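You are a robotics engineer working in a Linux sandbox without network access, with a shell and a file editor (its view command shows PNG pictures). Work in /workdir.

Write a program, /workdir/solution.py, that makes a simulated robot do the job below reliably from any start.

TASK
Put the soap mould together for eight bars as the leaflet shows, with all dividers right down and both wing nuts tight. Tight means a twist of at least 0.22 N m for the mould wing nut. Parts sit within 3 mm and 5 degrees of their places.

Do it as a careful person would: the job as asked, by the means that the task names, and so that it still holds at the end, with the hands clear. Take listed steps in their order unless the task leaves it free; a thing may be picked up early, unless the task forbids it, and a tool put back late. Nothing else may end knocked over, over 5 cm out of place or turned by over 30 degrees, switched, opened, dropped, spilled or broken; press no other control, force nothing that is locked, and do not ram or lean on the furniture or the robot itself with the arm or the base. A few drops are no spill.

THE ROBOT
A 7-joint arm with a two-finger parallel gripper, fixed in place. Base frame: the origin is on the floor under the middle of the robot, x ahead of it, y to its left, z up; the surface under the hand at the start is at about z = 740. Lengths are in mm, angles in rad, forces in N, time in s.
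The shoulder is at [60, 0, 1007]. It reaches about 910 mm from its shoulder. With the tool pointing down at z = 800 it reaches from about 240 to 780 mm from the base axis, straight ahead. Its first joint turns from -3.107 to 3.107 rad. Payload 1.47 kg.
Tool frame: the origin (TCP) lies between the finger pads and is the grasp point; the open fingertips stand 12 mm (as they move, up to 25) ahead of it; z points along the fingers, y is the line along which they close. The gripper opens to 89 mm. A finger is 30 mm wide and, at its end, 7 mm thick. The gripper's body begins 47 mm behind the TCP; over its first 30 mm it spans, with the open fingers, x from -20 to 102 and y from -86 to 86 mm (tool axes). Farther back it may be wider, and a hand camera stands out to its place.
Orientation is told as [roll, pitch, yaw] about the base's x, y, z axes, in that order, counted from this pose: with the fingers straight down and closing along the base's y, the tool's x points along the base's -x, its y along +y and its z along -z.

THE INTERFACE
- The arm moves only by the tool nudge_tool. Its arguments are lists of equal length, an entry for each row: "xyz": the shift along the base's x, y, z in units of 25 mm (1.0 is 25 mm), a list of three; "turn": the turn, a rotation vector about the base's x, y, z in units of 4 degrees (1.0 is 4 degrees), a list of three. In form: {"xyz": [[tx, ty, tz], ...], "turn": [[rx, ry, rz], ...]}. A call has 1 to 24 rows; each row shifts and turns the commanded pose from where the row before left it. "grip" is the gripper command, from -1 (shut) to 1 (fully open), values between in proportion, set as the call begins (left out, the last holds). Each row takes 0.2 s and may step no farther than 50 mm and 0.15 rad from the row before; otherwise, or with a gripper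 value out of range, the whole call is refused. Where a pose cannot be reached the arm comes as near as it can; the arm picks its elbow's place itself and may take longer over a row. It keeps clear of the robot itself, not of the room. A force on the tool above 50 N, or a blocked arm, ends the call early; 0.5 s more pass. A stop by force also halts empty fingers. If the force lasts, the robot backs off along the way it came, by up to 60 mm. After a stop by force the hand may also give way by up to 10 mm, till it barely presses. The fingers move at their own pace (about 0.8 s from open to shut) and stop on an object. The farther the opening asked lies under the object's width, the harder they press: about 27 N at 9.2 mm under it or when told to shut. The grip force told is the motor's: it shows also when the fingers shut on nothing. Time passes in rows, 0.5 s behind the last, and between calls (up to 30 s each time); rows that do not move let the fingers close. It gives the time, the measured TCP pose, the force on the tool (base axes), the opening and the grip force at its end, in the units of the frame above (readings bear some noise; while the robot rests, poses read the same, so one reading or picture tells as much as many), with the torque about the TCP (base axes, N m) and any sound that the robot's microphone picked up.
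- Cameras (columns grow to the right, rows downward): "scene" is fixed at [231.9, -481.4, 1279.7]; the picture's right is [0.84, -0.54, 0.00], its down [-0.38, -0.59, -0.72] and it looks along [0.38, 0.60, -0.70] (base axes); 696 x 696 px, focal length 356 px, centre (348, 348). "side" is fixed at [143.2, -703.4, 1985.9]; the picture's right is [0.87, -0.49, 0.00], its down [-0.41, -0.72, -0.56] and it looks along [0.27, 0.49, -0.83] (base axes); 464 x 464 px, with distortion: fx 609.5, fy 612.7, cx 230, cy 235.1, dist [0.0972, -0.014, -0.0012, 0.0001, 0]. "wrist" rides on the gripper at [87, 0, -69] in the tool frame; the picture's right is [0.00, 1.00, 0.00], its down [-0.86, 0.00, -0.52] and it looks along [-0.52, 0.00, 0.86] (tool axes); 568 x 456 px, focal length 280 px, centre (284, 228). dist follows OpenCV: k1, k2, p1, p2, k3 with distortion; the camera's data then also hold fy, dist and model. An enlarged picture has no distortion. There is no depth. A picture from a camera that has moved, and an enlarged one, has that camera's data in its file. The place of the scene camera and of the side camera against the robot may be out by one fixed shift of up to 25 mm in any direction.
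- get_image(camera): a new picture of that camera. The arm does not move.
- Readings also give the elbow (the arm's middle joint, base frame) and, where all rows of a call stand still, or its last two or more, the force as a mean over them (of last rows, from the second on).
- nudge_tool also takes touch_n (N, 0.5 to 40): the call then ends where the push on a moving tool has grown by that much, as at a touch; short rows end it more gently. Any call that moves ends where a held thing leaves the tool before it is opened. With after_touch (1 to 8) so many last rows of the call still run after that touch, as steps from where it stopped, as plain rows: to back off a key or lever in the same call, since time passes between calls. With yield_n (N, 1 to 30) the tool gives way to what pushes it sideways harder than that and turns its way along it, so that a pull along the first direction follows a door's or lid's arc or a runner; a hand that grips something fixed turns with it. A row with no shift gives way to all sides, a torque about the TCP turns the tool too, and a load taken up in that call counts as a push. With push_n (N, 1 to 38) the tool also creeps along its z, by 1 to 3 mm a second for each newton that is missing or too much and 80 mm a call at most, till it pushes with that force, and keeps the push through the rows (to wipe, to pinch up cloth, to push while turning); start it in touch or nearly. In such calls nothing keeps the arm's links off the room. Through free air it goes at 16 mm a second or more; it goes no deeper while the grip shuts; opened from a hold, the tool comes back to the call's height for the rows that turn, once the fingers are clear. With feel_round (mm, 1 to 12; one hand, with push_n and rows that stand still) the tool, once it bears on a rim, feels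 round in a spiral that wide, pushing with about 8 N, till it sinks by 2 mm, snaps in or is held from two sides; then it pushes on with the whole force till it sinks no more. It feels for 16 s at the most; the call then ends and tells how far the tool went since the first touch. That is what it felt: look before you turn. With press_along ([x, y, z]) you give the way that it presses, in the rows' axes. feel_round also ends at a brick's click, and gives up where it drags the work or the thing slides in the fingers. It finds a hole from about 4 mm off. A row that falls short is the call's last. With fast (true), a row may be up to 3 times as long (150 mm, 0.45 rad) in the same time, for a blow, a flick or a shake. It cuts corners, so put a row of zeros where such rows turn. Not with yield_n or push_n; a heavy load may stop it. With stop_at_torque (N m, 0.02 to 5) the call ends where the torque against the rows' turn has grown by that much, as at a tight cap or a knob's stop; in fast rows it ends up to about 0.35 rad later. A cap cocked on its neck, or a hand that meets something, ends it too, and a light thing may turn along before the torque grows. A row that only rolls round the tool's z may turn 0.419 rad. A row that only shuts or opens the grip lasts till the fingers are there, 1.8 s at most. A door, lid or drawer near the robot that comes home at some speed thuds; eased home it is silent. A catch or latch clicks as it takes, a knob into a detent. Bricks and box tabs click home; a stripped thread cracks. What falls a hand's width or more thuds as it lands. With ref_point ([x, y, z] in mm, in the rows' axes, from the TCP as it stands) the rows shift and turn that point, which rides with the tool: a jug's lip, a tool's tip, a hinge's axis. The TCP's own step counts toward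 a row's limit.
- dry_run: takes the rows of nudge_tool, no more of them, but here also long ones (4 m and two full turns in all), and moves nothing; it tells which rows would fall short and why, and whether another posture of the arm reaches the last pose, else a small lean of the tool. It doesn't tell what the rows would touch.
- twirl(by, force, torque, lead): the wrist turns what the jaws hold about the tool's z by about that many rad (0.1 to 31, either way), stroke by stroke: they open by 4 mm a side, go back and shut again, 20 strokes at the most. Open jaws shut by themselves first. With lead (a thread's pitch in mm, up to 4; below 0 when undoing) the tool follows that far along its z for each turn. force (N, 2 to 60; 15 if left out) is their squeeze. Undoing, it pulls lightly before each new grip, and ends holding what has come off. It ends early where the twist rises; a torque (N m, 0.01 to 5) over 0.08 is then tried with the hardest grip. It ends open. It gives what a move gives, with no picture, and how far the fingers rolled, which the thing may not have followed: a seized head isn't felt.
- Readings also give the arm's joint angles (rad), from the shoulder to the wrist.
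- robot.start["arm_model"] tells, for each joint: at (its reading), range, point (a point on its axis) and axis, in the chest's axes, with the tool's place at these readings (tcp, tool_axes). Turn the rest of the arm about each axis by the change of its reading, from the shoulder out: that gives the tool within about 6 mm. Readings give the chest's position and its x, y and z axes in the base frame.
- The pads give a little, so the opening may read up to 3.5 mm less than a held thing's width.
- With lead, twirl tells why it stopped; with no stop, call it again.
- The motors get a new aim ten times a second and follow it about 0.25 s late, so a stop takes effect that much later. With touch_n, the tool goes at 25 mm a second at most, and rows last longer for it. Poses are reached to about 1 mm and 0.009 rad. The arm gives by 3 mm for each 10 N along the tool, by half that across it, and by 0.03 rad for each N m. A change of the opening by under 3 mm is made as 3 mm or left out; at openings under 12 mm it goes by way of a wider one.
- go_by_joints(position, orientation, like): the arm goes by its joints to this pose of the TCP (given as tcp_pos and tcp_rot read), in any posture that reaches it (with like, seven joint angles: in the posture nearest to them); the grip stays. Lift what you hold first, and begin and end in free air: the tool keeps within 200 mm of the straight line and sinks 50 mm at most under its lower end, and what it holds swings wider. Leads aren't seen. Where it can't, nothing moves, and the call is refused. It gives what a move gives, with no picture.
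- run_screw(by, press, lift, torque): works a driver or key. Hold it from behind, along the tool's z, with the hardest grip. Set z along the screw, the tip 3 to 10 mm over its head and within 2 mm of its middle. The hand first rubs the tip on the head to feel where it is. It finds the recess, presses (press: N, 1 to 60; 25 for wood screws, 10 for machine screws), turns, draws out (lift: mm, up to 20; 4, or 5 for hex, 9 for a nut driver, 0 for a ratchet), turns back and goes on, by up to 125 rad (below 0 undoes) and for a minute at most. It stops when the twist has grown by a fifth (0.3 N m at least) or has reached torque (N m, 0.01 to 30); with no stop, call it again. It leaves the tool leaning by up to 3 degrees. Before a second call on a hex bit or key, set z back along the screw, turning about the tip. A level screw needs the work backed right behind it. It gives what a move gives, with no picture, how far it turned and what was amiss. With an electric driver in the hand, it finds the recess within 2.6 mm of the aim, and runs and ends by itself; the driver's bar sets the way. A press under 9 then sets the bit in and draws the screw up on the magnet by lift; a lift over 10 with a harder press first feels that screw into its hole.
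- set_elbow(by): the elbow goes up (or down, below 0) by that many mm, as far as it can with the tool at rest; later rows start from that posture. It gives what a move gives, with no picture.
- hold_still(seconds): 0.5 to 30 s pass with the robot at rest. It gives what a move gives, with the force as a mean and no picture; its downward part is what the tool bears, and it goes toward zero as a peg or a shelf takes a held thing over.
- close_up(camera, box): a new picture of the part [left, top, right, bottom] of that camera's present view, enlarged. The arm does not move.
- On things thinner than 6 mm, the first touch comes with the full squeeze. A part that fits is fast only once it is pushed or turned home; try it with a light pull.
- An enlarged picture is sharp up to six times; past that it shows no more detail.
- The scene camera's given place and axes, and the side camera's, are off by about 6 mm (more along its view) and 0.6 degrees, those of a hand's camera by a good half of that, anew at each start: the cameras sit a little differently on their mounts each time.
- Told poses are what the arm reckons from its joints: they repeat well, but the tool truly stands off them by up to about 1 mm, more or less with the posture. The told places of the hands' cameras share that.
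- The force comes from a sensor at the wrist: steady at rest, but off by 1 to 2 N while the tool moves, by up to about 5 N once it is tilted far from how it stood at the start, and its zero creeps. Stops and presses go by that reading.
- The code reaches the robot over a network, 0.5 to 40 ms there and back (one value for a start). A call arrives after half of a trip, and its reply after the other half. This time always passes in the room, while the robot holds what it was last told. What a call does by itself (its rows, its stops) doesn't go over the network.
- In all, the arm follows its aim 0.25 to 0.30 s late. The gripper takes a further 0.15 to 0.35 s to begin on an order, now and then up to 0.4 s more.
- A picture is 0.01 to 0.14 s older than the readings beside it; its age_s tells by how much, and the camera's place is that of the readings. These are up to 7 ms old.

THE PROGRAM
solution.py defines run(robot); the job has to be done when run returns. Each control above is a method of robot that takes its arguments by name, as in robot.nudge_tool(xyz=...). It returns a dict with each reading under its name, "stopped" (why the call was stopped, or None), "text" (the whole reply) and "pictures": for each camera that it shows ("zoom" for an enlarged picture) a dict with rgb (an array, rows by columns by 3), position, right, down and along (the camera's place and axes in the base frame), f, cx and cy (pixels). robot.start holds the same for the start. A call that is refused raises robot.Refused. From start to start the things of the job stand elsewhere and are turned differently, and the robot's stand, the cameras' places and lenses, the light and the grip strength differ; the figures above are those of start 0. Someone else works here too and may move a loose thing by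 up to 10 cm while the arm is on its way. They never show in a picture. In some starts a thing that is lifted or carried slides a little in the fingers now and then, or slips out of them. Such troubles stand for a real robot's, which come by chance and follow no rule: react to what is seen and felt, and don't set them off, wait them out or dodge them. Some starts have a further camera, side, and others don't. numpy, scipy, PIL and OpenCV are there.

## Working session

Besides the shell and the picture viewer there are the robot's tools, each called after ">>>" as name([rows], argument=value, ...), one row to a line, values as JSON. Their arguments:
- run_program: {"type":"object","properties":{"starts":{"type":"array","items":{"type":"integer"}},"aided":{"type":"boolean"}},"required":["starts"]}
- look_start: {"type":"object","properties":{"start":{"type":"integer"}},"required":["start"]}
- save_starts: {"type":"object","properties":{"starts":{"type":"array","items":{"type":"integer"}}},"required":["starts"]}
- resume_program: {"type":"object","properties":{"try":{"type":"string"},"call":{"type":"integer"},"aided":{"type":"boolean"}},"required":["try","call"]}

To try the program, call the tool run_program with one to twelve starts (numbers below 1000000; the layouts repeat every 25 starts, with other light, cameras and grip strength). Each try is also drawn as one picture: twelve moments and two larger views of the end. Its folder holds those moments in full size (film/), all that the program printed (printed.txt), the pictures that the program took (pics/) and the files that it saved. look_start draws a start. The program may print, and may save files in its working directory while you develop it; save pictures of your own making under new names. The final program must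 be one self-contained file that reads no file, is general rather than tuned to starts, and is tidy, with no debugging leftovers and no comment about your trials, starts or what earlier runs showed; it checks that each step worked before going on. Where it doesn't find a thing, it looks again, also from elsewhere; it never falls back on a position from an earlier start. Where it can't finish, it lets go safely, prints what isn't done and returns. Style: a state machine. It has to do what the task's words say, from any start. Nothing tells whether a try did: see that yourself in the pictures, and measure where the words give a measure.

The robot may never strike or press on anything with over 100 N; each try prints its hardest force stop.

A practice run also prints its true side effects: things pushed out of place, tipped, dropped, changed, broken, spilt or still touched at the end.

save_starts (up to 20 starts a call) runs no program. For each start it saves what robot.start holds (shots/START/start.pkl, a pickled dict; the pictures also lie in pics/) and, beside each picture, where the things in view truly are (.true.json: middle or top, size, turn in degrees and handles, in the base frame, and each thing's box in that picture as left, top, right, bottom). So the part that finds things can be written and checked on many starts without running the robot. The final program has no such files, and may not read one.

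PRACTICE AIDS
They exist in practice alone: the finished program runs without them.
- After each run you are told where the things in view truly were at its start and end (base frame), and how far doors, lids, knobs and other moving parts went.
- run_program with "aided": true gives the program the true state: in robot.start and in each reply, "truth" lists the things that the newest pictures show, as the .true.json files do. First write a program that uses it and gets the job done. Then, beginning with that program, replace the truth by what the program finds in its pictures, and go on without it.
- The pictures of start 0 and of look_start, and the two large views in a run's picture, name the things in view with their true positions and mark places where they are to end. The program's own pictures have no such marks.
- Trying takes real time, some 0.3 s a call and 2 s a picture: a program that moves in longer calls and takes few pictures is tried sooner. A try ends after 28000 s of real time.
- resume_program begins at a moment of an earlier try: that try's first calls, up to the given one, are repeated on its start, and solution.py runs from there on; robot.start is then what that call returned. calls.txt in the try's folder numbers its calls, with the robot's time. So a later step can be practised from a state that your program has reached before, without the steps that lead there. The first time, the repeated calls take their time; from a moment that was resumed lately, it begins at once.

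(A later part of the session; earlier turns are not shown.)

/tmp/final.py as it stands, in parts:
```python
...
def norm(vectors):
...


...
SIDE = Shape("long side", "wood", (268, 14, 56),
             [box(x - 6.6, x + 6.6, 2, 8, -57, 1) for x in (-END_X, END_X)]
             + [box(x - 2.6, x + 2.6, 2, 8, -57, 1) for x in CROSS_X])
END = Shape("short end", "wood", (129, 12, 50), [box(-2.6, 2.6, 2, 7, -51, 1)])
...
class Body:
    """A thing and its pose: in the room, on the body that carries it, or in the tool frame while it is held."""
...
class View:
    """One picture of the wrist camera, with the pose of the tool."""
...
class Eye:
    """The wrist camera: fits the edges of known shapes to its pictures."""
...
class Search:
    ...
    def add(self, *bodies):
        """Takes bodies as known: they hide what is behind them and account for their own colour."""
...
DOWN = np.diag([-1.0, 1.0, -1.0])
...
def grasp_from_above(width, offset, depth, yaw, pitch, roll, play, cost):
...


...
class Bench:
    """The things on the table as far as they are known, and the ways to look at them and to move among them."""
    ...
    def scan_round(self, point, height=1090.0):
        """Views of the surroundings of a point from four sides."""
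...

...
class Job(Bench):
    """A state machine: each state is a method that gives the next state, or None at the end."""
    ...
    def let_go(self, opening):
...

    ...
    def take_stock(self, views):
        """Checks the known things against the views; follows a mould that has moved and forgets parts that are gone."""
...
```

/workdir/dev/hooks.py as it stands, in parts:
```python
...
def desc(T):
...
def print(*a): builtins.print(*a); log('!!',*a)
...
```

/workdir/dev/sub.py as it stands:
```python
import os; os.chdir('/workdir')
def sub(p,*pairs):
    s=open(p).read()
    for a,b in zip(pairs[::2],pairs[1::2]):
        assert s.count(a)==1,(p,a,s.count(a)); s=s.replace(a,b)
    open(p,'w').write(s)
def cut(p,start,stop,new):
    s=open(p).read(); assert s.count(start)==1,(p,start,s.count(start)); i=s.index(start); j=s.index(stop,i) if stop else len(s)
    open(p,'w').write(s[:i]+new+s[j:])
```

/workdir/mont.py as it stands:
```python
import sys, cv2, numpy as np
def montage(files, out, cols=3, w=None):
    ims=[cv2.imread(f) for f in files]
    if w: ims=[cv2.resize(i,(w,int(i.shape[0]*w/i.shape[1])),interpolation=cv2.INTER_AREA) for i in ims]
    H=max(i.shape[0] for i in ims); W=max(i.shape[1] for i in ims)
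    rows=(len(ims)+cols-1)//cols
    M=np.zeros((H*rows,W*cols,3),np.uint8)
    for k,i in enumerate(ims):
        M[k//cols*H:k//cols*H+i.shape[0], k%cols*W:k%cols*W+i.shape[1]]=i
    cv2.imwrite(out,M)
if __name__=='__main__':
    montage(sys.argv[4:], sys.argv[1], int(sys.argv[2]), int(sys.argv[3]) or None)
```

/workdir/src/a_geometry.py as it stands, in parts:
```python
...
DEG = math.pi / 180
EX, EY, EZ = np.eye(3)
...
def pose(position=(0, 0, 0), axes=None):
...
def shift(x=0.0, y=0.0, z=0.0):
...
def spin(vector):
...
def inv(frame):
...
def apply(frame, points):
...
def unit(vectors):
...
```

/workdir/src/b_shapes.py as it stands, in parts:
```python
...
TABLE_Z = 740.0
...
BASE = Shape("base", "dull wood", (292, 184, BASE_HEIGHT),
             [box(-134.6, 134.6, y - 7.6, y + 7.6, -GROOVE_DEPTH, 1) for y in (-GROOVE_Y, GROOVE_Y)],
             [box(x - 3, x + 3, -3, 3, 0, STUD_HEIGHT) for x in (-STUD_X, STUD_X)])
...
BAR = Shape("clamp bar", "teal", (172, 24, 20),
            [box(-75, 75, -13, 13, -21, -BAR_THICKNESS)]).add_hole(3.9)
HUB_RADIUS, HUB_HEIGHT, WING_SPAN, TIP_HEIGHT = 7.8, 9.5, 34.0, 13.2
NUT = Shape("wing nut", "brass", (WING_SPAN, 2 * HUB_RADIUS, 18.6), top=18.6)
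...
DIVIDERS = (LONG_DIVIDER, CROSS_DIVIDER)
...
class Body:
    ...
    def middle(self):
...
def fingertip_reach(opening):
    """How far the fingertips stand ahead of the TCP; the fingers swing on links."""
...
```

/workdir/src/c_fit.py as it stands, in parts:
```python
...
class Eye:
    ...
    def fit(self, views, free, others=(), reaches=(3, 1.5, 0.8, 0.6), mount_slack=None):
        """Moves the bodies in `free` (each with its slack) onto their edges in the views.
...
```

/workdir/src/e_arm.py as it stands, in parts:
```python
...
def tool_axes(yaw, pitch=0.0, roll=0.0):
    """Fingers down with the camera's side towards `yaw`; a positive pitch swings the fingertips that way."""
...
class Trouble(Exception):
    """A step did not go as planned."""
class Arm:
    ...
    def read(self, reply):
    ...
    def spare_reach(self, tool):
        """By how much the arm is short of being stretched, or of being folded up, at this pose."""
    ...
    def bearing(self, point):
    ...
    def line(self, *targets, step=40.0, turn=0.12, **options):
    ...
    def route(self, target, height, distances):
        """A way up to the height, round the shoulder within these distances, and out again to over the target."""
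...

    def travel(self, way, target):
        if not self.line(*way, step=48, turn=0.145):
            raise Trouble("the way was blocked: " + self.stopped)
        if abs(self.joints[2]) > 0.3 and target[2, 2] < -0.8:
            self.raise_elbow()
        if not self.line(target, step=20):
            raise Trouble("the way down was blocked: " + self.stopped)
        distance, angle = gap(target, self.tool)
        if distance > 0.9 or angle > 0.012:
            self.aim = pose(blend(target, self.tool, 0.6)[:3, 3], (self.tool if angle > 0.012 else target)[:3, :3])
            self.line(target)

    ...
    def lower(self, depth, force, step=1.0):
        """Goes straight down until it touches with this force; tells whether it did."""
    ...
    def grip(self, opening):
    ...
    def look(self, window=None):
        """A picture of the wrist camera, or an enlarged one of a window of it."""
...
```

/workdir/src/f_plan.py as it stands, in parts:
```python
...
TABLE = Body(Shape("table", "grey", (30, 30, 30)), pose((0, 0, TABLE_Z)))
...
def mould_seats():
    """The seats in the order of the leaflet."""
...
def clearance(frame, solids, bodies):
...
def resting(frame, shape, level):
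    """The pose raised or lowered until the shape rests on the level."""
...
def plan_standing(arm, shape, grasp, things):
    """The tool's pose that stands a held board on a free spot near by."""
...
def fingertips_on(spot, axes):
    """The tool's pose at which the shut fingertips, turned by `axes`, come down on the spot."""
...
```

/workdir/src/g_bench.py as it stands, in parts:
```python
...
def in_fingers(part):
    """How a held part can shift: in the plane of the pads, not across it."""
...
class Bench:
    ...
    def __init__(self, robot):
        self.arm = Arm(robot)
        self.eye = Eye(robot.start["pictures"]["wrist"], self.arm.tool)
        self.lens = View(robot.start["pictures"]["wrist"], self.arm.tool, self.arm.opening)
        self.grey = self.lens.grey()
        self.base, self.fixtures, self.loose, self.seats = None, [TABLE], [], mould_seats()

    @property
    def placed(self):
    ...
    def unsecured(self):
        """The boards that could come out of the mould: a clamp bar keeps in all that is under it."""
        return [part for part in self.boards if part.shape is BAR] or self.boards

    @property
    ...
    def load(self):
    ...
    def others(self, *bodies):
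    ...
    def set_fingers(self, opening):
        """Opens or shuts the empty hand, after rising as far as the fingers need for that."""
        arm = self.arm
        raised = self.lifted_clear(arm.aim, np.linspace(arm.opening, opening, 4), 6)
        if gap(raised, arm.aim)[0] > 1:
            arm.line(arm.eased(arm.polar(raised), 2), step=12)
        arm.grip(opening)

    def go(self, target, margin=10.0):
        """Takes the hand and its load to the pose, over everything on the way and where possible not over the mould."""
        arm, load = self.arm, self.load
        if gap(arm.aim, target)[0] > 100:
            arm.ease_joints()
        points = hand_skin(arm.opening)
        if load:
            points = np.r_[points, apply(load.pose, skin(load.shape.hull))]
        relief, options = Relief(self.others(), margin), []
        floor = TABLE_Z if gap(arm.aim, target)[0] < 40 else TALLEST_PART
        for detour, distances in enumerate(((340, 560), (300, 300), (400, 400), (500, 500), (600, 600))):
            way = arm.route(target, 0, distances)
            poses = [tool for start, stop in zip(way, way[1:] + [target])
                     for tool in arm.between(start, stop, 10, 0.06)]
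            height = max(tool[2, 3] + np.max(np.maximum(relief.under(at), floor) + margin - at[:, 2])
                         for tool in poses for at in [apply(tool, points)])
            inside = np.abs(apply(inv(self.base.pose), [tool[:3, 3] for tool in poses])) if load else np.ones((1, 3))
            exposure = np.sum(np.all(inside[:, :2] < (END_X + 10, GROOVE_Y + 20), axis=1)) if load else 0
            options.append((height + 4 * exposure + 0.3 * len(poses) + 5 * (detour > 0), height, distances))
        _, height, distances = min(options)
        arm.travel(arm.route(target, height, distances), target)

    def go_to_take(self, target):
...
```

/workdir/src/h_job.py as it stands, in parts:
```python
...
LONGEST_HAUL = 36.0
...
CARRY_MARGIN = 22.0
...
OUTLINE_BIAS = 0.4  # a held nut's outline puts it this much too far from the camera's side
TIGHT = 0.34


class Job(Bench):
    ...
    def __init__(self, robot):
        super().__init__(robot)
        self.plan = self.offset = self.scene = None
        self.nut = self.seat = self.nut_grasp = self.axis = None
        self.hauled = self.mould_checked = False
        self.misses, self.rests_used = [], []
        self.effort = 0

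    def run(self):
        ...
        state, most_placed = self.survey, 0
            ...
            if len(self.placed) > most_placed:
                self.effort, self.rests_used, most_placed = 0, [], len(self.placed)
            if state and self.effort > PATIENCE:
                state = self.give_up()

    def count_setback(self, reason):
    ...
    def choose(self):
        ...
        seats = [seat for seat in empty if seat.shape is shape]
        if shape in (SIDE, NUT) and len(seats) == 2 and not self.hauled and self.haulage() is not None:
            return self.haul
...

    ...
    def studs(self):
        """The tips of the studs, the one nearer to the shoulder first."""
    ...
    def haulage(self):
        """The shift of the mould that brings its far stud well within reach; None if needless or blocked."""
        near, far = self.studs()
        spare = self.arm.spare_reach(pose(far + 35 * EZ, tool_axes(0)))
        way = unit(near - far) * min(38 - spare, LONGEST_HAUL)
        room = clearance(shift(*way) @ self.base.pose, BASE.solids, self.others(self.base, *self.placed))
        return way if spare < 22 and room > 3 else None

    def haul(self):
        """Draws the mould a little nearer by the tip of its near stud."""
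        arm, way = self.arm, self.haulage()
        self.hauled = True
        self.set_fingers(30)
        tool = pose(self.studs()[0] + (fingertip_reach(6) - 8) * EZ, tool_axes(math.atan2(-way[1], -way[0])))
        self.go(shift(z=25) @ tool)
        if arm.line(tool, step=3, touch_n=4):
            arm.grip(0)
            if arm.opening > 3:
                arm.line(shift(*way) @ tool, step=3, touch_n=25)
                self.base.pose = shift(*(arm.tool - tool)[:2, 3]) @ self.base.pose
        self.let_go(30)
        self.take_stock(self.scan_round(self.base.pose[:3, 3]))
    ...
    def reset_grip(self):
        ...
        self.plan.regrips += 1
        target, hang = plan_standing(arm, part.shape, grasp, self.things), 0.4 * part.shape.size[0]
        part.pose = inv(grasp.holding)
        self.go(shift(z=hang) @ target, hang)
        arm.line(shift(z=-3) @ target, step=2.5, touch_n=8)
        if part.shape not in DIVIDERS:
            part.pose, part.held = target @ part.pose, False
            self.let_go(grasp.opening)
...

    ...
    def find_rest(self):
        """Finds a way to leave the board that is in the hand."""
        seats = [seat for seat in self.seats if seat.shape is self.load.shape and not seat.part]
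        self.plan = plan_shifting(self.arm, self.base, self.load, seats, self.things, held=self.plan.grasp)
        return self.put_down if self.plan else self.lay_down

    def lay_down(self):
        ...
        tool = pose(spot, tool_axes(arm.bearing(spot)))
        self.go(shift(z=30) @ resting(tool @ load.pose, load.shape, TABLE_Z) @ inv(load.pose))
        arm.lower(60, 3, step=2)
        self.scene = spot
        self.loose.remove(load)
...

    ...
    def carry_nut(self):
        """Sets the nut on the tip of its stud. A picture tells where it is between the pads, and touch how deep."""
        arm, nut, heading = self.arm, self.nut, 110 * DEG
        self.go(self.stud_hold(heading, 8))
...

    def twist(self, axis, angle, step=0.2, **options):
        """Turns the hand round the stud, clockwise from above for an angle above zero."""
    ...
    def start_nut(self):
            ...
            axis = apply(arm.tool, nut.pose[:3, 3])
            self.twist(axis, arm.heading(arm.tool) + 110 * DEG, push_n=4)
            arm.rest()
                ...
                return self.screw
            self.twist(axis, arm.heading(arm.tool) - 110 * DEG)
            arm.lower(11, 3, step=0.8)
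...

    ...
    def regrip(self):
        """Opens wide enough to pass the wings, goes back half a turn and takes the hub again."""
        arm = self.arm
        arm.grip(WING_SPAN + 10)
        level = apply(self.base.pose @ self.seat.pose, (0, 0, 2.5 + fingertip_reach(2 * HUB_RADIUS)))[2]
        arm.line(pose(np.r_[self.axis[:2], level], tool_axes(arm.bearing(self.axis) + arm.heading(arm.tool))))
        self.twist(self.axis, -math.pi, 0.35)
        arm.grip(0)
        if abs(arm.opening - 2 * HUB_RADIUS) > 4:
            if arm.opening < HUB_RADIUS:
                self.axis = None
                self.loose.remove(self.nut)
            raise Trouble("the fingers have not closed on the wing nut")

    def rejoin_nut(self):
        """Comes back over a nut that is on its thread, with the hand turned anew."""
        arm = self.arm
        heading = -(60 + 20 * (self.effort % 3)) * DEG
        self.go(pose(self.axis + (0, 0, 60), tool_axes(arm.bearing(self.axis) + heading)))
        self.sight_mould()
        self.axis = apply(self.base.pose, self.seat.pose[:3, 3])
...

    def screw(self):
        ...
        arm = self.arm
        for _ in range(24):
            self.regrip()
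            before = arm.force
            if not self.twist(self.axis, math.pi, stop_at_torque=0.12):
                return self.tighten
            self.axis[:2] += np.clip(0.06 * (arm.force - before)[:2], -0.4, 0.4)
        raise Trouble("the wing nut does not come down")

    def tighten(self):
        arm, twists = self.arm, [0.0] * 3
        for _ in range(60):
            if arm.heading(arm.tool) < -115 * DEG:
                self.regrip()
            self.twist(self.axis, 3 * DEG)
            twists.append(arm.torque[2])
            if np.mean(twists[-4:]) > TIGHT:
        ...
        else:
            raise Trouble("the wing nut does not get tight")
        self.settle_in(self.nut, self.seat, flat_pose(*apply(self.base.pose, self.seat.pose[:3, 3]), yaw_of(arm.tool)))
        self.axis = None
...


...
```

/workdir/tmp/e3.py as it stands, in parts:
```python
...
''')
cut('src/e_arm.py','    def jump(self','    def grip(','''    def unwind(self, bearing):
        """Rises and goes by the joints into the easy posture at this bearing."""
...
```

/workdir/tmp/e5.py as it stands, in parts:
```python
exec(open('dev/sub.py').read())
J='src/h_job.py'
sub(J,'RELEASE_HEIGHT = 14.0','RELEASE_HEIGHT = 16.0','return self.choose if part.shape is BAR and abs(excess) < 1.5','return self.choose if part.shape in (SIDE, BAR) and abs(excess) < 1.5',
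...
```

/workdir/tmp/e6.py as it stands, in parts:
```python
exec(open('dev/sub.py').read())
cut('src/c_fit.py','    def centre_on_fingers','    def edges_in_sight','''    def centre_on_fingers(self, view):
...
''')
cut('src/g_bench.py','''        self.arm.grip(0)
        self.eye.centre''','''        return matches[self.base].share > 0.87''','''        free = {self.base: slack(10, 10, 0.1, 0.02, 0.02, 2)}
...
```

View /workdir/runs/045_start138/film.png

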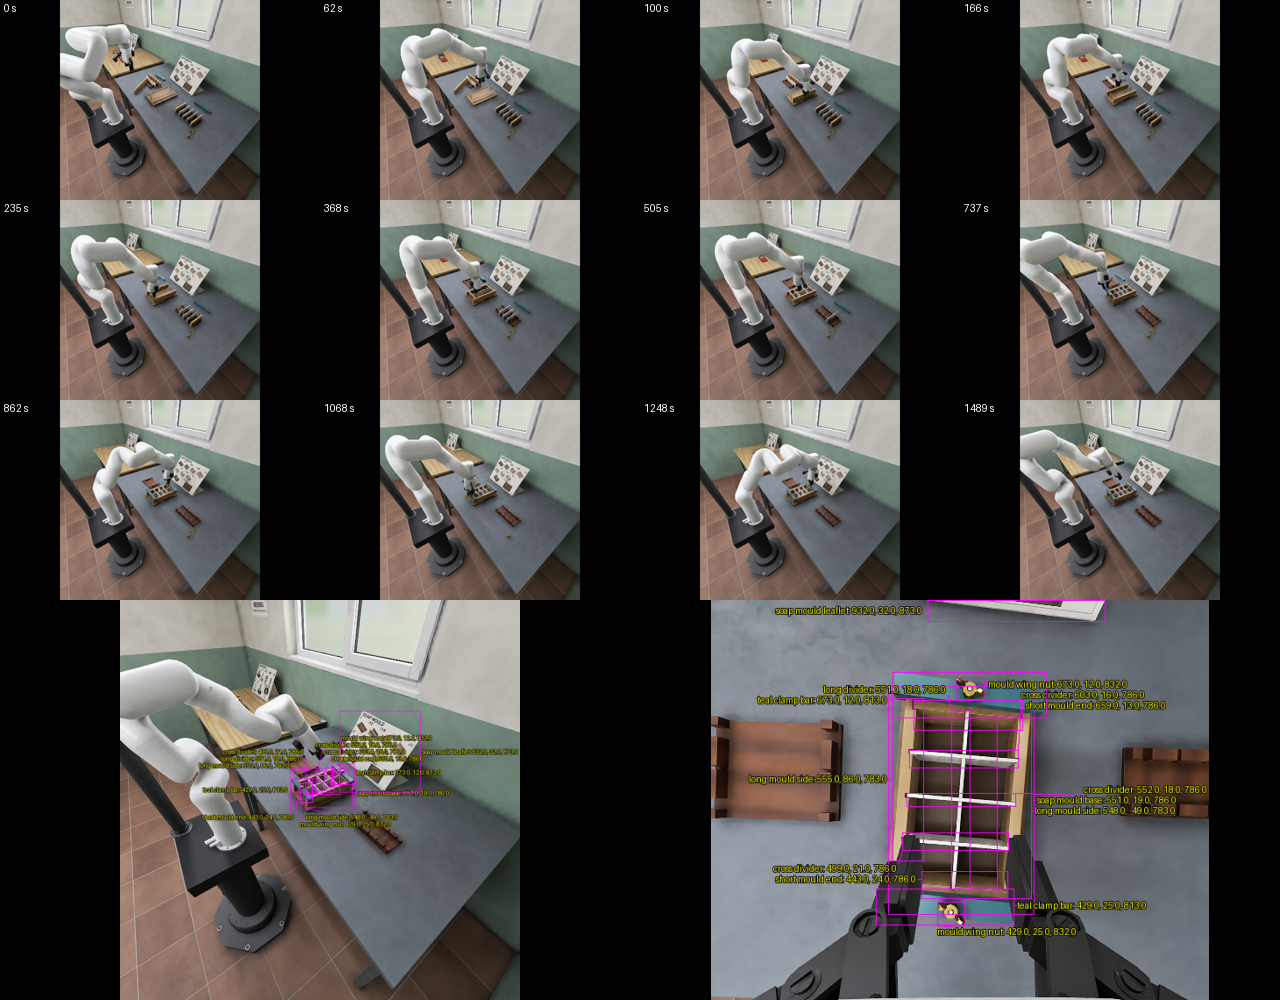

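```bash
cd /workdir && grep -l "does not get tight" runs/*/printed.txt; grep -l "does not look as the leaflet" runs/*/printed.txt; python3 - <<'E'
import glob,re
for f in sorted(glob.glob('runs/04[0-4]*/log.txt')+glob.glob('runs/03[0-9]*/log.txt')):
    s=open(f).read()
    for m in re.finditer(r'== screw #\d+(.*?)== tighten #\d+(.*?)(?:==|$)',s,re.S):
        n=len(re.findall('stop_',m[1]))
        tw=[float(x) for x in re.findall(r' n1  p .*? M \S+ \S+ (\S+) ',m[2])]
        print(f[5:17],n,' '.join('%d'%round(100*x) for x in tw)[:110])
E
```

```text
runs/045_start137/printed.txt
runs/045_start138/printed.txt
runs/028_start11/printed.txt
runs/028_start29/printed.txt
runs/045_start138/printed.txt
031_start2/l 12 16 20 18 24 24 27 28 27 20 32 35 36 37 24
031_start2/l 11 13 17 17 15 31 34 26 33 47 26
031_start31/ 11 14 12 9 15 13 21 22 25 24 -1 26 28 25 34 35 39 34 31
031_start31/ 11 14 10 12 27 -2 31 30 36 43 29
033_start26/ 11 17 17 15 17 23 21 25 25 22 0 33 28 30 34 40 35 22
033_start26/ 11 8 6 8 9 12 13 16 23 13 24 -1 22 31 21 35 31 31 24 33 47 48 28
033_start33/ 12 5 7 13 12 13 20 16 20 15 17 13 14 11 8 7 3 3 0 -1 -3 -4 -8 22 28 29 19 31 35 40 42 34
033_start33/ 12 5 15 17 22 20 28 25 37 39 41 29
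033_start34/ 11 9 9 18 11 1 18 22 24 18 27 15 20 23 29 34 27 28 38 33 44 33
033_start34/ 11 13 7 22 15 25 26 28 18 2 27 33 35 25 19 42 45 45 43
033_start53/ 11 8 14 12 13 12 10 -1 10 18 25 16 21 24 22 23 29 21 23 45 32 35 54 45
033_start53/ 11 2 1 -2 6 7 4 19 21 13 13 27 -1 29 32 32 20 37 21 42 46 31
033_start54/ 11 9 10 14 10 19 23 15 21 27 29 24 33 37 -1 31 31 39 30
033_start54/ 11 15 11 23 26 28 26 24 40 47 29
034_start35/ 12 15 13 19 20 23 13 26 20 23 33 30 35 35 40 26
034_start35/ 11 10 22 26 31 37 33 43 23
034_start50/ 11 7 13 20 13 25 27 22 1 31 28 36 40 24 38 23
034_start50/ 11 16 13 18 8 11 23 14 27 1 23 31 19 26 24 39 34 38 38 24
034_start56/ 11 17 19 16 12 20 21 18 26 1 30 28 33 24 36 34 29 33 37 39 35
034_start56/ 11 17 15 21 23 19 25 0 21 24 33 36 37 30 40 35
034_start57/ 12 18 12 15 20 23 16 24 24 22 33 36 24 31 35 29 46 24
034_start57/ 11 10 15 11 23 23 -1 16 19 30 30 26 35 29 40 45 37
034_start61/ 11 18 18 20 6 13 14 29 28 18 3 31 32 29 37 40 27
035_start61/ 11 20 20 23 12 17 26 28 24 3 17 31 20 34 29 41 32 42 25
035_start61/ 11 26 25 34 23 39 45 27
035_start76/ 11 16 15 18 15 25 21 0 23 27 19 32 36 37 31 37 32
035_start76/ 11 15 9 12 13 20 20 19 24 0 24 17 29 25 29 29 36 40 44 28
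035_start77/ 11 9 15 13 20 13 14 -3 23 21 22 26 29 30 27 42 42 22
035_start77/ 11 9 12 14 14 14 13 19 16 24 -4 16 19 24 33 26 31 28 28 29 38 37 52 32
035_start79/ 11 16 4 10 17 10 10 18 19 28 1 29 32 29 34 38 40 16
035_start79/ 11 15 19 19 28 34 31 33 44 33
035_start84/ 11 12 18 9 21 16 11 25 23 24 1 26 31 15 19 20 33 43 22 41 25
035_start84/ 11 13 13 20 1 29 17 37 39 44 32
036_start100 11 14 13 17 3 9 22 15 24 19 15 0 29 29 34 22 38 39 41 34
036_start100 11 13 15 14 14 20 21 22 23 25 19 1 28 25 24 26 28 39 38 39 28
036_start102 11 8 12 13 15 11 13 9 23 14 -3 25 21 25 28 26 25 28 42 28 45 38
036_start102 11 11 12 7 14 11 17 17 22 23 26 12 29 -3 33 32 36 35 35 36
036_start106 11 12 8 17 13 22 11 10 25 -2 19 19 25 23 29 35 34 32 34 48 31
036_start106 11 7 12 8 19 18 12 22 15 25 22 -1 27 26 23 25 32 36 38 41 30
036_start109 11 16 12 9 17 13 16 23 22 0 28 19 22 34 36 40 41 32
036_start109 12 19 20 25 28 31 22 40 37 42 35
036_start110 11 8 10 10 15 20 21 16 19 24 20 19 17 15 13 12 -1 9 9 5 0 1 -2 -6 21 21 31 29 28 24 39 42 41 32
036_start110 11 14 15 19 17 11 21 -1 15 28 30 17 23 37 40 43 25
036_start55/ 11 14 15 19 17 22 21 18 18 27 29 30 23 22 22 2 20 18 13 12 11 7 3 4 -2 21 34 37 32 39 21
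036_start55/ 11 18 14 22 22 27 21 22 14 18 16 13 9 10 3 6 3 5 3 34 33 42 41 33
036_start78/ 11 8 -2 6 18 19 19 22 24 -2 25 27 30 32 34 37 39 35
036_start78/ 11 4 12 12 17 14 18 17 17 23 25 18 16 5 14 12 7 7 6 -2 -4 2 0 -4 17 26 32 23 27 27 25 43 44 19
036_start83/ 12 16 10 9 17 21 19 25 18 27 22 28 32 36 37 38 28
041_start83/ 11 11 6 9 14 11 14 -2 16 21 20 21 17 27 24 29 29 31 32 32 36 41 32
041_start83/ 11 12 12 12 9 7 2 1 -2 -1 15 15 3 9 19 21 24 14 -1 20 18 27 24 29 35 34 35 48 37
042_start110 11 16 13 11 5 5 -1 1 -4 13 14 15 10 16 22 13 -1 17 26 32 32 32 39 43 20
042_start110 11 7 2 1 -1 -3 9 12 14 2 16 18 17 10 18 24 -2 9 23 30 30 34 39 40 13
043_start126 11 18 12 23 19 25 0 26 30 31 34 36 27 23 44 36 40 42
043_start126 11 8 15 16 10 6 19 20 -1 19 17 27 29 21 24 31 36 44 40 31
043_start128 11 6 17 16 0 15 20 24 25 25 21 28 20 33 25 36 43 22
043_start128 11 15 13 16 7 20 7 18 13 28 24 33 -1 23 32 24 33 34 48 38
043_start129 11 20 18 23 10 12 23 26 22 26 1 32 39 40 34
043_start129 11 11 17 19 20 3 17 19 14 23 27 23 29 34 28 32 42 36 40
043_start130 11 13 11 8 7 4 1 -1 8 10 16 16 10 17 21 26 16 1 16 22 31 20 33 39 38 29 32
043_start130 11 12 16 13 19 1 19 15 17 21 25 24 28 34 27 30 41 39 27
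043_start132 11 6 6 2 -1 13 9 14 14 15 10 11 15 20 21 27 -1 26 32 25 35 35 43 16
043_start132 11 15 15 9 8 6 3 0 -2 16 19 21 20 24 25 17 1 23 22 31 34 39 26 33 42 28
043_start133 11 14 15 14 17 10 1 12 22 23 24 29 28 33 36 18 37 43 42 24
043_start133 11 15 8 14 18 15 19 24 18 -1 29 27 23 18 39 22 39 42 35
043_start135 11 -1 -2 -5 7 4 1 11 14 14 17 10 21 22 9 17 -3 27 17 32 33 32 40 35
043_start135 11 15 19 22 -2 23 29 32 31 28 40 51 21
043_start136 11 9 8 19 20 24 12 13 -1 21 25 20 29 31 36 30 39 46 20
043_start136 12 17 19 27 20 31 38 22 38 -2 52 22
044_start130 11 14 16 17 14 18 14 19 0 23 24 23 32 36 39 40 34
```

```bash
cd /workdir/runs/045_start137/pics && python3 /workdir/mont.py /tmp/m.png 2 0 182_wrist.png 192_wrist.png 197_wrist.png 214_wrist.png; for n in 192 197 214; do python3 -c "
import json;d=json.load(open('${n}_wrist.json'));print($n,d.get('position'),d.get('along'),d.get('right'))"; done
```

```text
192 [711.9, -5.2, 1008.5] [-0.0063, -0.152, -0.9883] [-1.0, 0.0008, 0.0062]
197 [556.4, -66.8, 1130.7] [-0.0014, 0.0008, -1.0] [-0.1317, -0.9912, -0.0007]
214 [799.1, 47.2, 1011.9] [0.0624, -0.146, -0.9873] [-0.9222, -0.3868, -0.0011]
```

View /tmp/m.png

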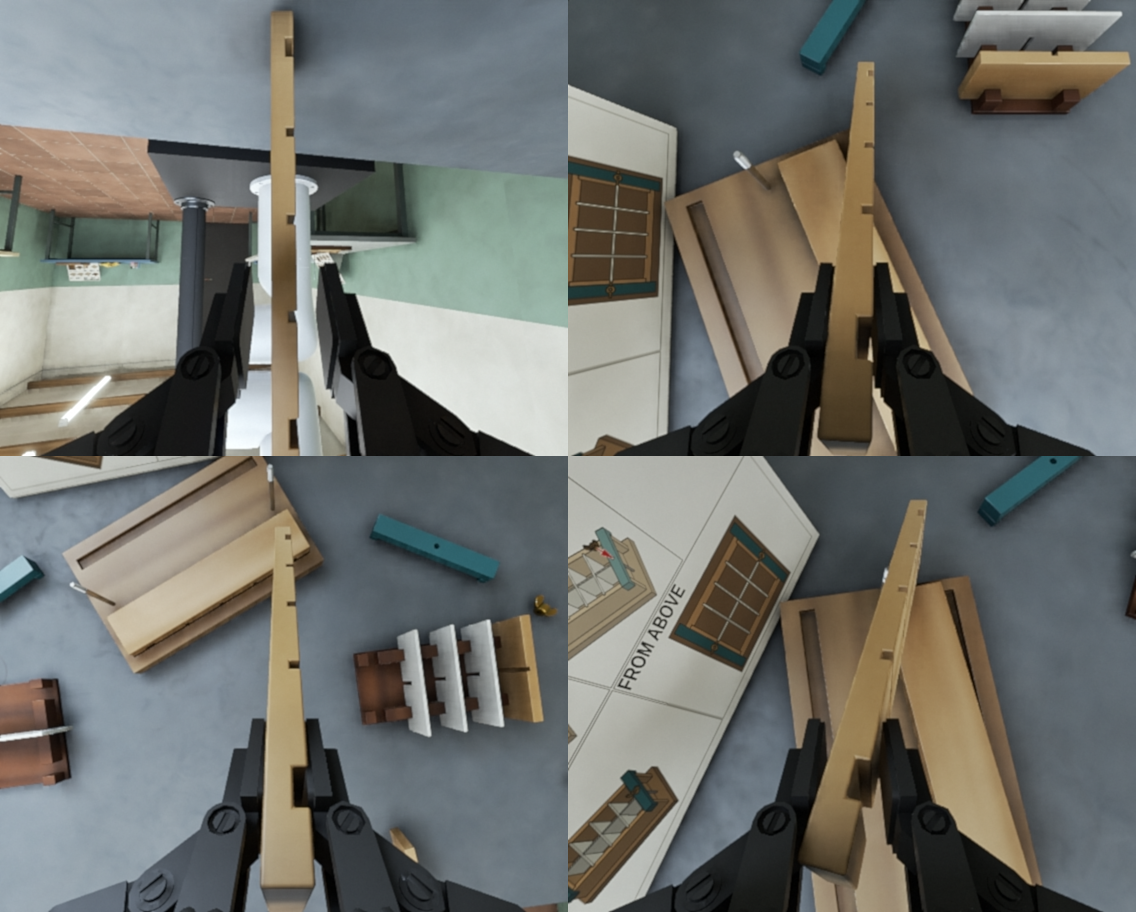

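```bash
cd /workdir && python3 - <<'E'
import glob,re,collections,numpy as np
D=collections.defaultdict(list)
for f in sorted(glob.glob('runs/0[34][0-9]*/log.txt')):
    st=''
    for l in open(f):
        if l.startswith('=='): st=l.split()[1]; first=True
        m=re.match(r'  fit v\[(\d+)\] (\w+)\* (\d+)/(\d+) ',l)
        if m and ';' not in l: D[m[2],st].append((int(m[3]),int(m[4]),f[5:17],m[1]))
for k,v in sorted(D.items()):
    sh=np.array([a/max(b,1) for a,b,*_ in v]); seen=np.array([b for a,b,*_ in v])
    print(k,len(v),'seen',np.percentile(seen,[0,10,50]),'share',np.percentile(sh,[0,5,10,25,50]).round(2),[x for x in v if x[1]>40 and x[0]<0.35*x[1]][:6])
E
```

```text
('CB', 'carry') 72 seen [ 90.  95. 112.] share [0.46 0.61 0.74 0.9  0.94] []
('CB', 'put_down') 26 seen [ 0.  0. 33.] share [0.   0.   0.   0.54 0.89] []
('CD', 'carry') 121 seen [48. 50. 52.] share [0.43 0.78 0.88 0.96 0.98] []
('CD', 'put_down') 94 seen [ 0.  0. 52.] share [0.   0.   0.   0.05 0.97] []
('LD', 'carry') 47 seen [57. 58. 66.] share [0.69 0.71 0.76 0.86 0.92] []
('LD', 'put_down') 59 seen [ 0.  0. 61.] share [0.   0.   0.   0.   0.76] [(14, 182, '034_start55/', '107'), (17, 130, '034_start55/', '186')]
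('LS', 'put_down') 60 seen [  0.   0. 108.] share [0.   0.   0.   0.92 0.99] []
('SE', 'put_down') 36 seen [ 0.   0.  65.5] share [0.   0.   0.   0.07 0.93] [(8, 86, '035_start55/', '28')]
```

```bash
cd /workdir/runs/045_start138/pics && F=$(ls *_wrist.png | sort -n | awk -F_ '$1>470 && $1<720'); echo $F; python3 /workdir/mont.py /tmp/m.png 8 210 $F
```

```text
471_wrist.png 477_wrist.png 490_wrist.png 493_wrist.png 496_wrist.png 499_wrist.png 505_wrist.png 514_wrist.png 515_wrist.png 517_wrist.png 540_wrist.png 544_wrist.png 552_wrist.png 553_wrist.png 555_wrist.png 611_wrist.png
```

View /tmp/m.png

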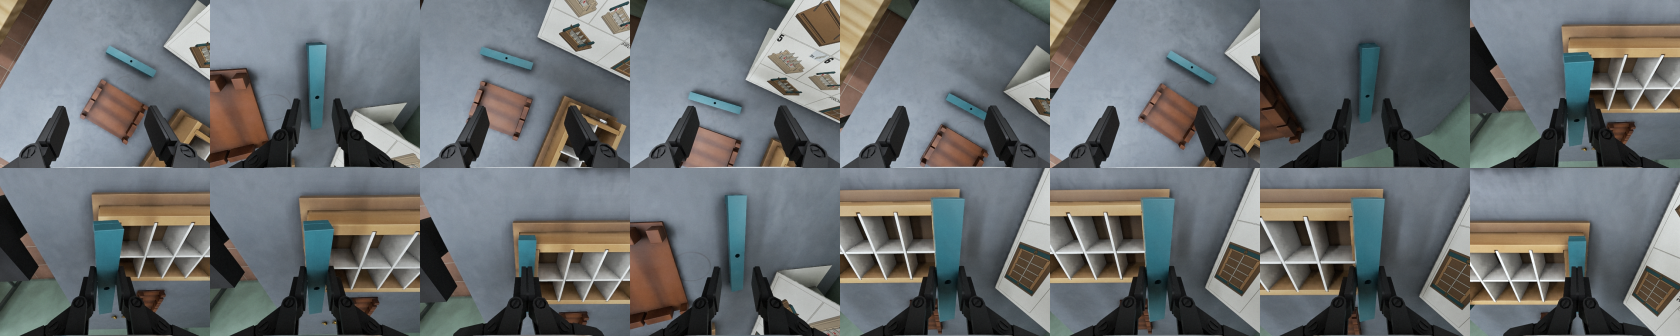

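```bash
cd /workdir && python3 - <<'E'
exec(open('dev/sub.py').read())
sub('src/e_arm.py',
'''    def travel(self, way, target):
        if not self.line(*way, step=48, turn=0.145):
            raise Trouble("the way was blocked: " + self.stopped)
''','''    def travel(self, way, target, watch=None):
        """Goes along the way and down to the target; with `watch`, in short stretches, calling it after each."""
        stretch = 8 if watch else len(way)
        for first in range(0, len(way), stretch):
            if not self.line(*way[first:first + stretch], step=48, turn=0.145):
                raise Trouble("the way was blocked: " + self.stopped)
            if watch:
                watch()
''')
sub('src/g_bench.py',
'''        self.base, self.fixtures, self.loose, self.seats = None, [TABLE], [], mould_seats()
''','''        self.base, self.fixtures, self.loose, self.seats = None, [TABLE], [], mould_seats()
        self.droop = 0.0  # how far below its place in the fingers a board that has slid may hang
''',
'''        """The boards that could come out of the mould: a clamp bar keeps in all that is under it."""
        return [part for part in self.boards if part.shape is BAR] or self.boards
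''','''        """The boards that could come out of the mould: a clamp bar keeps in all that is under it, and a nut its bar."""
        clamps = [(bar.part, nut.part) for bar, nut in zip(self.seats[-4:-2], self.seats[-2:]) if bar.part]
        return [bar for bar, nut in clamps if not nut] if clamps else self.boards
''',
'''        arm.travel(arm.route(target, height, distances), target)
''','''        watched = load and load.shape is not NUT and not self.droop
        arm.travel(arm.route(target, height + self.droop, distances), target, self.watch_load if watched else None)

    def watch_load(self):
        """Makes sure that the board in the hand has not swung down, where it would sweep over the table."""
        load = replace(self.load)
        if self.eye.fit([self.arm.look()], {load: in_fingers(load)}, self.things, (3, 1.5, 0.8))[load].belied:
            self.droop = 0.8 * load.shape.size[0]
            raise Trouble("the %s has slid in the fingers" % load.shape.name)
''')
sub('src/h_job.py',
'''        self.hauled = self.mould_checked = False
''','''        self.hauls, self.mould_checked = 0, False
''',
'''and not self.hauled and self.haulage() is not None:''','''and self.hauls < 4 and self.haulage():''',
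'''        """The shift of the mould that brings its far stud well within reach; None if needless or blocked."""
        near, far = self.studs()
        spare = self.arm.spare_reach(pose(far + 35 * EZ, tool_axes(0)))
        way = unit(near - far) * min(38 - spare, LONGEST_HAUL)
        room = clearance(shift(*way) @ self.base.pose, BASE.solids, self.others(self.base, *self.placed))
        return way if spare < 22 and room > 3 else None

    def haul(self):
        """Draws the mould a little nearer by the tip of its near stud."""
        arm, way = self.arm, self.haulage()
        self.hauled = True
        self.set_fingers(30)
        tool = pose(self.studs()[0] + (fingertip_reach(6) - 8) * EZ, tool_axes(math.atan2(-way[1], -way[0])))
        self.go(shift(z=25) @ tool)
        if arm.line(tool, step=3, touch_n=4):
            arm.grip(0)
            if arm.opening > 3:
                arm.line(shift(*way) @ tool, step=3, touch_n=25)
                self.base.pose = shift(*(arm.tool - tool)[:2, 3]) @ self.base.pose
''','''        """The stud to draw and its shift that bring the far stud well within reach; None if needless or blocked."""
        near, far = self.studs()
        spare = self.arm.spare_reach(pose(far + 35 * EZ, tool_axes(0)))
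        lengthwise, inwards = unit(near - far), unit((self.arm.shoulder - far) * (1, 1, 0))
        stud, way = (near, lengthwise) if lengthwise @ inwards > 0.75 else (far, inwards)
        way = way * min(38 - spare, LONGEST_HAUL)
        room = clearance(self.trailed(stud, way), BASE.solids, self.others(self.base, *self.placed))
        return (stud, way) if spare < 22 and room > 3 else None

    def trailed(self, stud, way):
        """The pose of the base once it has trailed after this stud; it swivels about a point beyond its middle."""
        lever = 1.6 * (stud - self.base.pose[:3, 3]) * (1, 1, 0)
        turn = np.cross(unit(lever), unit(lever + way))
        return shift(*stud + way) @ spin(turn) @ shift(*-stud) @ self.base.pose

    def haul(self):
        """Draws the mould a little nearer by the tip of a stud, with the hand leaning as far as its reach asks."""
        arm, (stud, way) = self.arm, self.haulage()
        self.hauls += 1
        self.set_fingers(30)
        for pitch in np.arange(0, 46, 15) * DEG:
            axes = tool_axes(math.atan2(-way[1], -way[0]), pitch)
            tool = fingertips_on(stud - 7.5 * EZ - 20 * math.sin(pitch) * unit(way), axes)
            if arm.spare_reach(shift(z=25) @ tool) > 20:
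                break
        self.go(shift(z=25) @ tool)
        if arm.line(tool, step=3, touch_n=4):
            arm.grip(0)
            if arm.opening > 3:
                arm.line(shift(*way) @ tool, step=3, touch_n=25)
                self.base.pose = self.trailed(stud, (arm.tool - tool)[:3, 3] * (1, 1, 0))
''',
'''        target, hang = plan_standing(arm, part.shape, grasp, self.things), 0.4 * part.shape.size[0]
''','''        target, hang = plan_standing(arm, part.shape, grasp, self.things), 0.4 * part.shape.size[0]
''',
'''        self.go(shift(z=hang) @ target, hang)
        arm.line(shift(z=-3) @ target, step=2.5, touch_n=8)
        if part.shape not in DIVIDERS:
''','''        self.go(shift(z=max(hang, self.droop)) @ target, CARRY_MARGIN if self.droop else hang)
        arm.line(shift(z=-3) @ target, step=2.5, touch_n=8)
        self.droop = 0.0
        if part.shape not in DIVIDERS:
''',
'''        arm = self.arm
        arm.holding = False
        arm.line(pose(np.r_[arm.aim[:2, 3], arm.tool[2, 3]], arm.aim[:3, :3]))
''','''        arm = self.arm
        arm.holding, self.droop = False, 0.0
        arm.line(pose(np.r_[arm.aim[:2, 3], arm.tool[2, 3]], arm.aim[:3, :3]))
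''',
'''        """Finds a way to leave the board that is in the hand."""
''','''        """Finds a way to leave the board that is in the hand."""
        if self.droop:
            return self.lay_down
''',
'''        self.go(shift(z=30) @ resting(tool @ load.pose, load.shape, TABLE_Z) @ inv(load.pose))
        arm.lower(60, 3, step=2)
''','''        self.go(shift(z=30 + self.droop) @ resting(tool @ load.pose, load.shape, TABLE_Z) @ inv(load.pose))
        arm.lower(60 + self.droop, 8 if self.droop else 3, step=2)
''',
'''        """Opens wide enough to pass the wings, goes back half a turn and takes the hub again."""
        arm = self.arm
        arm.grip(WING_SPAN + 10)
        level = apply(self.base.pose @ self.seat.pose, (0, 0, 2.5 + fingertip_reach(2 * HUB_RADIUS)))[2]
        arm.line(pose(np.r_[self.axis[:2], level], tool_axes(arm.bearing(self.axis) + arm.heading(arm.tool))))
        self.twist(self.axis, -math.pi, 0.35)
        arm.grip(0)
        if abs(arm.opening - 2 * HUB_RADIUS) > 4:
            if arm.opening < HUB_RADIUS:
                self.axis = None
                self.loose.remove(self.nut)
            raise Trouble("the fingers have not closed on the wing nut")
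''','''        """Opens wide enough to pass the wings and takes the hub again, half a turn back or where no wing is."""
        arm = self.arm
        level = apply(self.base.pose @ self.seat.pose, (0, 0, 2.5 + fingertip_reach(2 * HUB_RADIUS)))[2]
        for turn in (-180, 36, 36, 36, 36):
            arm.grip(WING_SPAN + 10)
            arm.line(pose(np.r_[self.axis[:2], level], tool_axes(arm.bearing(self.axis) + arm.heading(arm.tool))))
            self.twist(self.axis, turn * DEG, 0.35)
            arm.grip(0)
            if abs(arm.opening - 2 * HUB_RADIUS) < 4:
                return
            if arm.opening < HUB_RADIUS:
                self.axis = None
                self.loose.remove(self.nut)
                break
        raise Trouble("the fingers have not closed on the wing nut")
''',
'''        """Comes back over a nut that is on its thread, with the hand turned anew."""
        arm = self.arm
        heading = -(60 + 20 * (self.effort % 3)) * DEG
        self.go(pose(self.axis + (0, 0, 60), tool_axes(arm.bearing(self.axis) + heading)))
''','''        """Comes back over a nut that is on its thread."""
        self.go(pose(self.axis + (0, 0, 60), tool_axes(self.arm.bearing(self.axis) - STROKE_END)))
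''',
'''        for _ in range(24):
            self.regrip()
            before = arm.force
            if not self.twist(self.axis, math.pi, stop_at_torque=0.12):
''','''        for _ in range(24):
            if arm.heading(arm.tool) < 20 * DEG - STROKE_END:
                self.regrip()
            before = arm.force
            if not self.twist(self.axis, arm.heading(arm.tool) + STROKE_END, stop_at_torque=0.12):
''',
'''    def tighten(self):
        arm, twists = self.arm, [0.0] * 3
        for _ in range(60):
            if arm.heading(arm.tool) < -115 * DEG:
                self.regrip()
''','''    def tighten(self):
        """Turns on in small steps until the twist that is read at rest is well over the one asked for."""
        arm, twists = self.arm, [0.0] * 3
        for _ in range(45):
            if arm.heading(arm.tool) < -STROKE_END - 5 * DEG:
                self.regrip()
''',
'''            raise Trouble("the wing nut does not get tight")
''','''            self.count_setback("the wing nut is not down yet")
            return self.screw
''',
'''TIGHT = 0.34
''','''STROKE_END = 110 * DEG  # a nut is turned between this heading of the hand and its opposite
TIGHT = 0.34
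''',
'''arm, nut, heading = self.arm, self.nut, 110 * DEG''','''arm, nut, heading = self.arm, self.nut, STROKE_END''',
'''self.twist(axis, arm.heading(arm.tool) + 110 * DEG, push_n=4)''','''self.twist(axis, arm.heading(arm.tool) + STROKE_END, push_n=4)''',
'''self.twist(axis, arm.heading(arm.tool) - 110 * DEG)''','''self.twist(axis, arm.heading(arm.tool) - STROKE_END)''')
E
grep -n "droop" src/*.py; cat dev/x16.py
```

```text
src/f_plan_nut.py:31:        flat, droop = closing * (1, 1, 0), max(0.0, width / 2 * abs(closing[2]) - 1.3) * (across is EX)
src/f_plan_nut.py:43:        if depth - droop > 1.8:
src/f_plan_nut.py:44:            cost += abs(pitch + 2) / 6 + abs(roll) / 4 + max(0.0, 4 - depth + droop)
src/g_bench.py:38:        self.droop = 0.0  # how far below its place in the fingers a board that has slid may hang
src/g_bench.py:100:        watched = load and load.shape is not NUT and not self.droop
src/g_bench.py:101:        arm.travel(arm.route(target, height + self.droop, distances), target, self.watch_load if watched else None)
src/g_bench.py:107:            self.droop = 0.8 * load.shape.size[0]
src/h_job.py:236:        self.go(shift(z=max(hang, self.droop)) @ target, CARRY_MARGIN if self.droop else hang)
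src/h_job.py:238:        self.droop = 0.0
src/h_job.py:358:        arm.holding, self.droop = False, 0.0
src/h_job.py:521:        if self.droop:
src/h_job.py:532:        self.go(shift(z=30 + self.droop) @ resting(tool @ load.pose, load.shape, TABLE_Z) @ inv(load.pose))
src/h_job.py:533:        arm.lower(60 + self.droop, 8 if self.droop else 3, step=2)
# injected drops
class D: rng=None; left=None; count={}; P=(0.65,0.05); part=None
_f2=Arm.follow
JOB=[]
_init=Job.__init__
def init(self,robot):
    _init(self,robot); JOB.append(self)
    D.rng=np.random.default_rng(int(np.asarray(robot.start['pictures']['wrist']['rgb'],float).sum())%100000+SEED)
    D.first=FIRST[D.rng.integers(len(FIRST))]
Job.__init__=init
FIRST=(0,2,4,5,8)
SEED=1
def follow2(self,poses,**k):
    if not self.holding or not JOB or not JOB[0].load:
        D.left=None; return _f2(self,poses,**k)
    job=JOB[0]
    if D.left is None:
        key=(job.load.shape.name,len(job.placed)); n=D.count.get(key,0)
        D.left=D.rng.uniform(0,36) if D.rng.random()<D.P[min(n,1)] and len(job.placed)>=D.first else 1e9
        D.count[key]=n+1
    prev=self.aim
    for i,p in enumerate(poses):
        d,a=gap(prev,p); prev=p
        D.left-=1 if d>15 or a>.05 else .12
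        if D.left<0 and 'grip' not in k and 'push_n' not in k:
            if i and not _f2(self,poses[:i],**k): return False
            self.holding=False; D.left=None
            log('DROP',ab(job.load.shape),'at',desc(self.tool@job.load.pose),'in base',apply(inv(job.base.pose),apply(self.tool@job.load.pose,job.load.shape.middle)))
            rest=poses[i:i+4]; rest+=[rest[-1]]*(5-len(rest))
            _f2(self,rest,grip=float(np.clip(2*(self.opening+9)/FULL_OPENING-1,-1,1)))
            self.grip(0)
            if self.opening>1.2:
                log('DROP did not fall'); self.holding=True; D.left=1e9
                return _f2(self,poses[i+4:],**k) if poses[i+4:] else True
            raise Trouble("the part has left the fingers")
    return _f2(self,poses,**k)
Arm.follow=follow2
```

```bash
cd /workdir && python3 - <<'E'
exec(open('dev/sub.py').read())
sub('src/g_bench.py',
'''        self.droop = 0.0  # how far below its place in the fingers a board that has slid may hang
''','''        self.droop, self.slides = 0.0, 0
''',
'''        watched = load and load.shape is not NUT and not self.droop
        arm.travel(arm.route(target, height + self.droop, distances), target, self.watch_load if watched else None)
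''','''        watched = load and load.shape is not NUT and not self.droop and self.slides < 2
        arm.travel(arm.route(target, height + self.droop, distances), target, self.watch_load if watched else None)
''',
'''            self.droop = 0.8 * load.shape.size[0]
            raise Trouble("the %s has slid in the fingers" % load.shape.name)
''','''            self.slides += 1
            self.mistrust_hold()
            raise Trouble("the %s has slid in the fingers" % load.shape.name)

    def mistrust_hold(self):
        """Reckons with a board that hangs down from the fingers by most of its length, until it is set down."""
        self.droop = 0.8 * self.load.shape.size[0]
''')
sub('src/h_job.py',
'''        target, hang = plan_standing(arm, part.shape, grasp, self.things), 0.4 * part.shape.size[0]
''','''        self.mistrust_hold()
        target = plan_standing(arm, part.shape, grasp, self.things)
''',
'''        self.go(shift(z=max(hang, self.droop)) @ target, CARRY_MARGIN if self.droop else hang)
''','''        self.go(shift(z=self.droop) @ target, CARRY_MARGIN)
''',
'''                self.effort, self.rests_used, most_placed = 0, [], len(self.placed)
''','''                self.effort, self.slides, self.rests_used, most_placed = 0, 0, [], len(self.placed)
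''',
'''STROKE_END = 110 * DEG  # a nut is turned between this heading of the hand and its opposite''',
'''STROKE_END = 110 * DEG  # the hand's heading swings this far to either side as it turns a nut''')
E
cat src/[a-y]_*.py > /tmp/final.py; python3 - <<'E'
import json,cv2,numpy as np
exec(open('/tmp/final.py').read())
def pic(n,r='045_start137'):
    d=json.load(open('/workdir/runs/%s/pics/%s_wrist.json'%(r,n))); d['rgb']=cv2.imread('/workdir/runs/%s/pics/%s_wrist.png'%(r,n))[...,::-1]; return d
d0=pic('000'); print({k:v for k,v in d0.items() if k!='rgb'})
E
```

```text
{'position': [364.4, 109.0, 1084.8], 'right': [0.0005, 1.0, 0.0024], 'down': [0.8553, -0.0016, 0.5181], 'along': [0.5181, 0.0019, -0.8553], 'f': 280.3, 'cx': 284.0, 'cy': 228.0, 'age_s': 0.024}
```

```bash
cd /workdir && python3 - <<'E'
import json,cv2,numpy as np
exec(open('/tmp/final.py').read())
def pic(n,r='045_start137'):
    d=json.load(open('/workdir/runs/%s/pics/%s_wrist.json'%(r,n))); d['rgb']=cv2.imread('/workdir/runs/%s/pics/%s_wrist.png'%(r,n))[...,::-1]; return d
d0=pic('000')
p=np.array(d0['position']); tool0=pose(p+np.array([87,0,-69])-np.array([0,0,0]),DOWN)
eye=Eye(d0,tool0)
def view(n,op,r='045_start137'):
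    d=pic(n,r); cam=pose(d['position'],Rotation.from_matrix(np.array([d['right'],d['down'],d['along']]).T).as_matrix())
    return View(d,cam@inv(eye.mount),op)
for n in ('192','197','202','206'):
    v=view(n,13.9)
    for pitch in (40,):
      for off in (0,25):
        g=grasp_from_above(14,off,28,0,pitch*DEG,0,7,0)
        b=Body(SIDE,inv(g.holding),True)
        m=eye.fit([v],{b:in_fingers(b)},[TABLE],(3,1.5,0.8))[b]
        print(n,pitch,off,m,m.belied)
E
cat > dev/x20.py <<'E'

# staged tests: push the mould outwards before the nuts; fake a slide once for each shape
_wl=Bench.watch_load
FAKED=set()
def watch_load(self):
    _wl(self)
    key=(self.load.shape.name,bool(self.plan.seat))
    if key not in FAKED and self.load.shape is not END:
        FAKED.add(key); log('FAKE SLIDE'); self.slides+=1; self.mistrust_hold(); raise Trouble("faked slide")
Bench.watch_load=watch_load
_choose=Job.choose
PUSHED=[]
def choose(self):
    if len(self.placed)==10 and not PUSHED:
        PUSHED.append(1); h=self.haulage
        for k in range(3):
            far=self.studs()[1] if k==0 else max(self.studs(),key=lambda s:norm(s-self.arm.shoulder))
            out=unit((far-self.arm.shoulder)*(1,1,0))
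            if norm((far-self.arm.shoulder)[:2])>745: break
            arm=self.arm; self.set_fingers(30)
            tool=fingertips_on(far-7.5*EZ+20*math.sin(30*DEG)*out,tool_axes(math.atan2(out[1],out[0]),30*DEG))
            self.go(shift(z=25)@tool); arm.line(tool,step=3,touch_n=4); arm.grip(0); arm.line(shift(*40*out)@tool,step=3,touch_n=25)
            self.base.pose=self.trailed(far,(arm.tool-tool)[:3,3]*(1,1,0)); self.let_go(30); self.take_stock(self.scan_round(self.base.pose[:3,3]))
            log('PUSHED',desc(self.base.pose))
    return _choose(self)
Job.choose=choose
E
./mk dev/x20.py
```

```text
192 40 0 Match(seen=99, found=np.float32(14.658055), ends=np.float32(3.6054792)) True
192 40 25 Match(seen=89, found=np.float32(6.411273), ends=np.float32(1.1636686)) True
197 40 0 Match(seen=102, found=np.float32(23.0), ends=np.float32(9.0)) True
197 40 25 Match(seen=89, found=np.float32(15.7759075), ends=np.float32(1.0)) True
202 40 0 Match(seen=102, found=np.float32(21.515953), ends=np.float32(7.0)) True
202 40 25 Match(seen=87, found=np.float32(16.345901), ends=np.float32(0.34590146)) True
206 40 0 Match(seen=102, found=np.float32(20.0), ends=np.float32(9.0)) True
206 40 25 Match(seen=87, found=np.float32(19.680939), ends=np.float32(8.0)) True
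```

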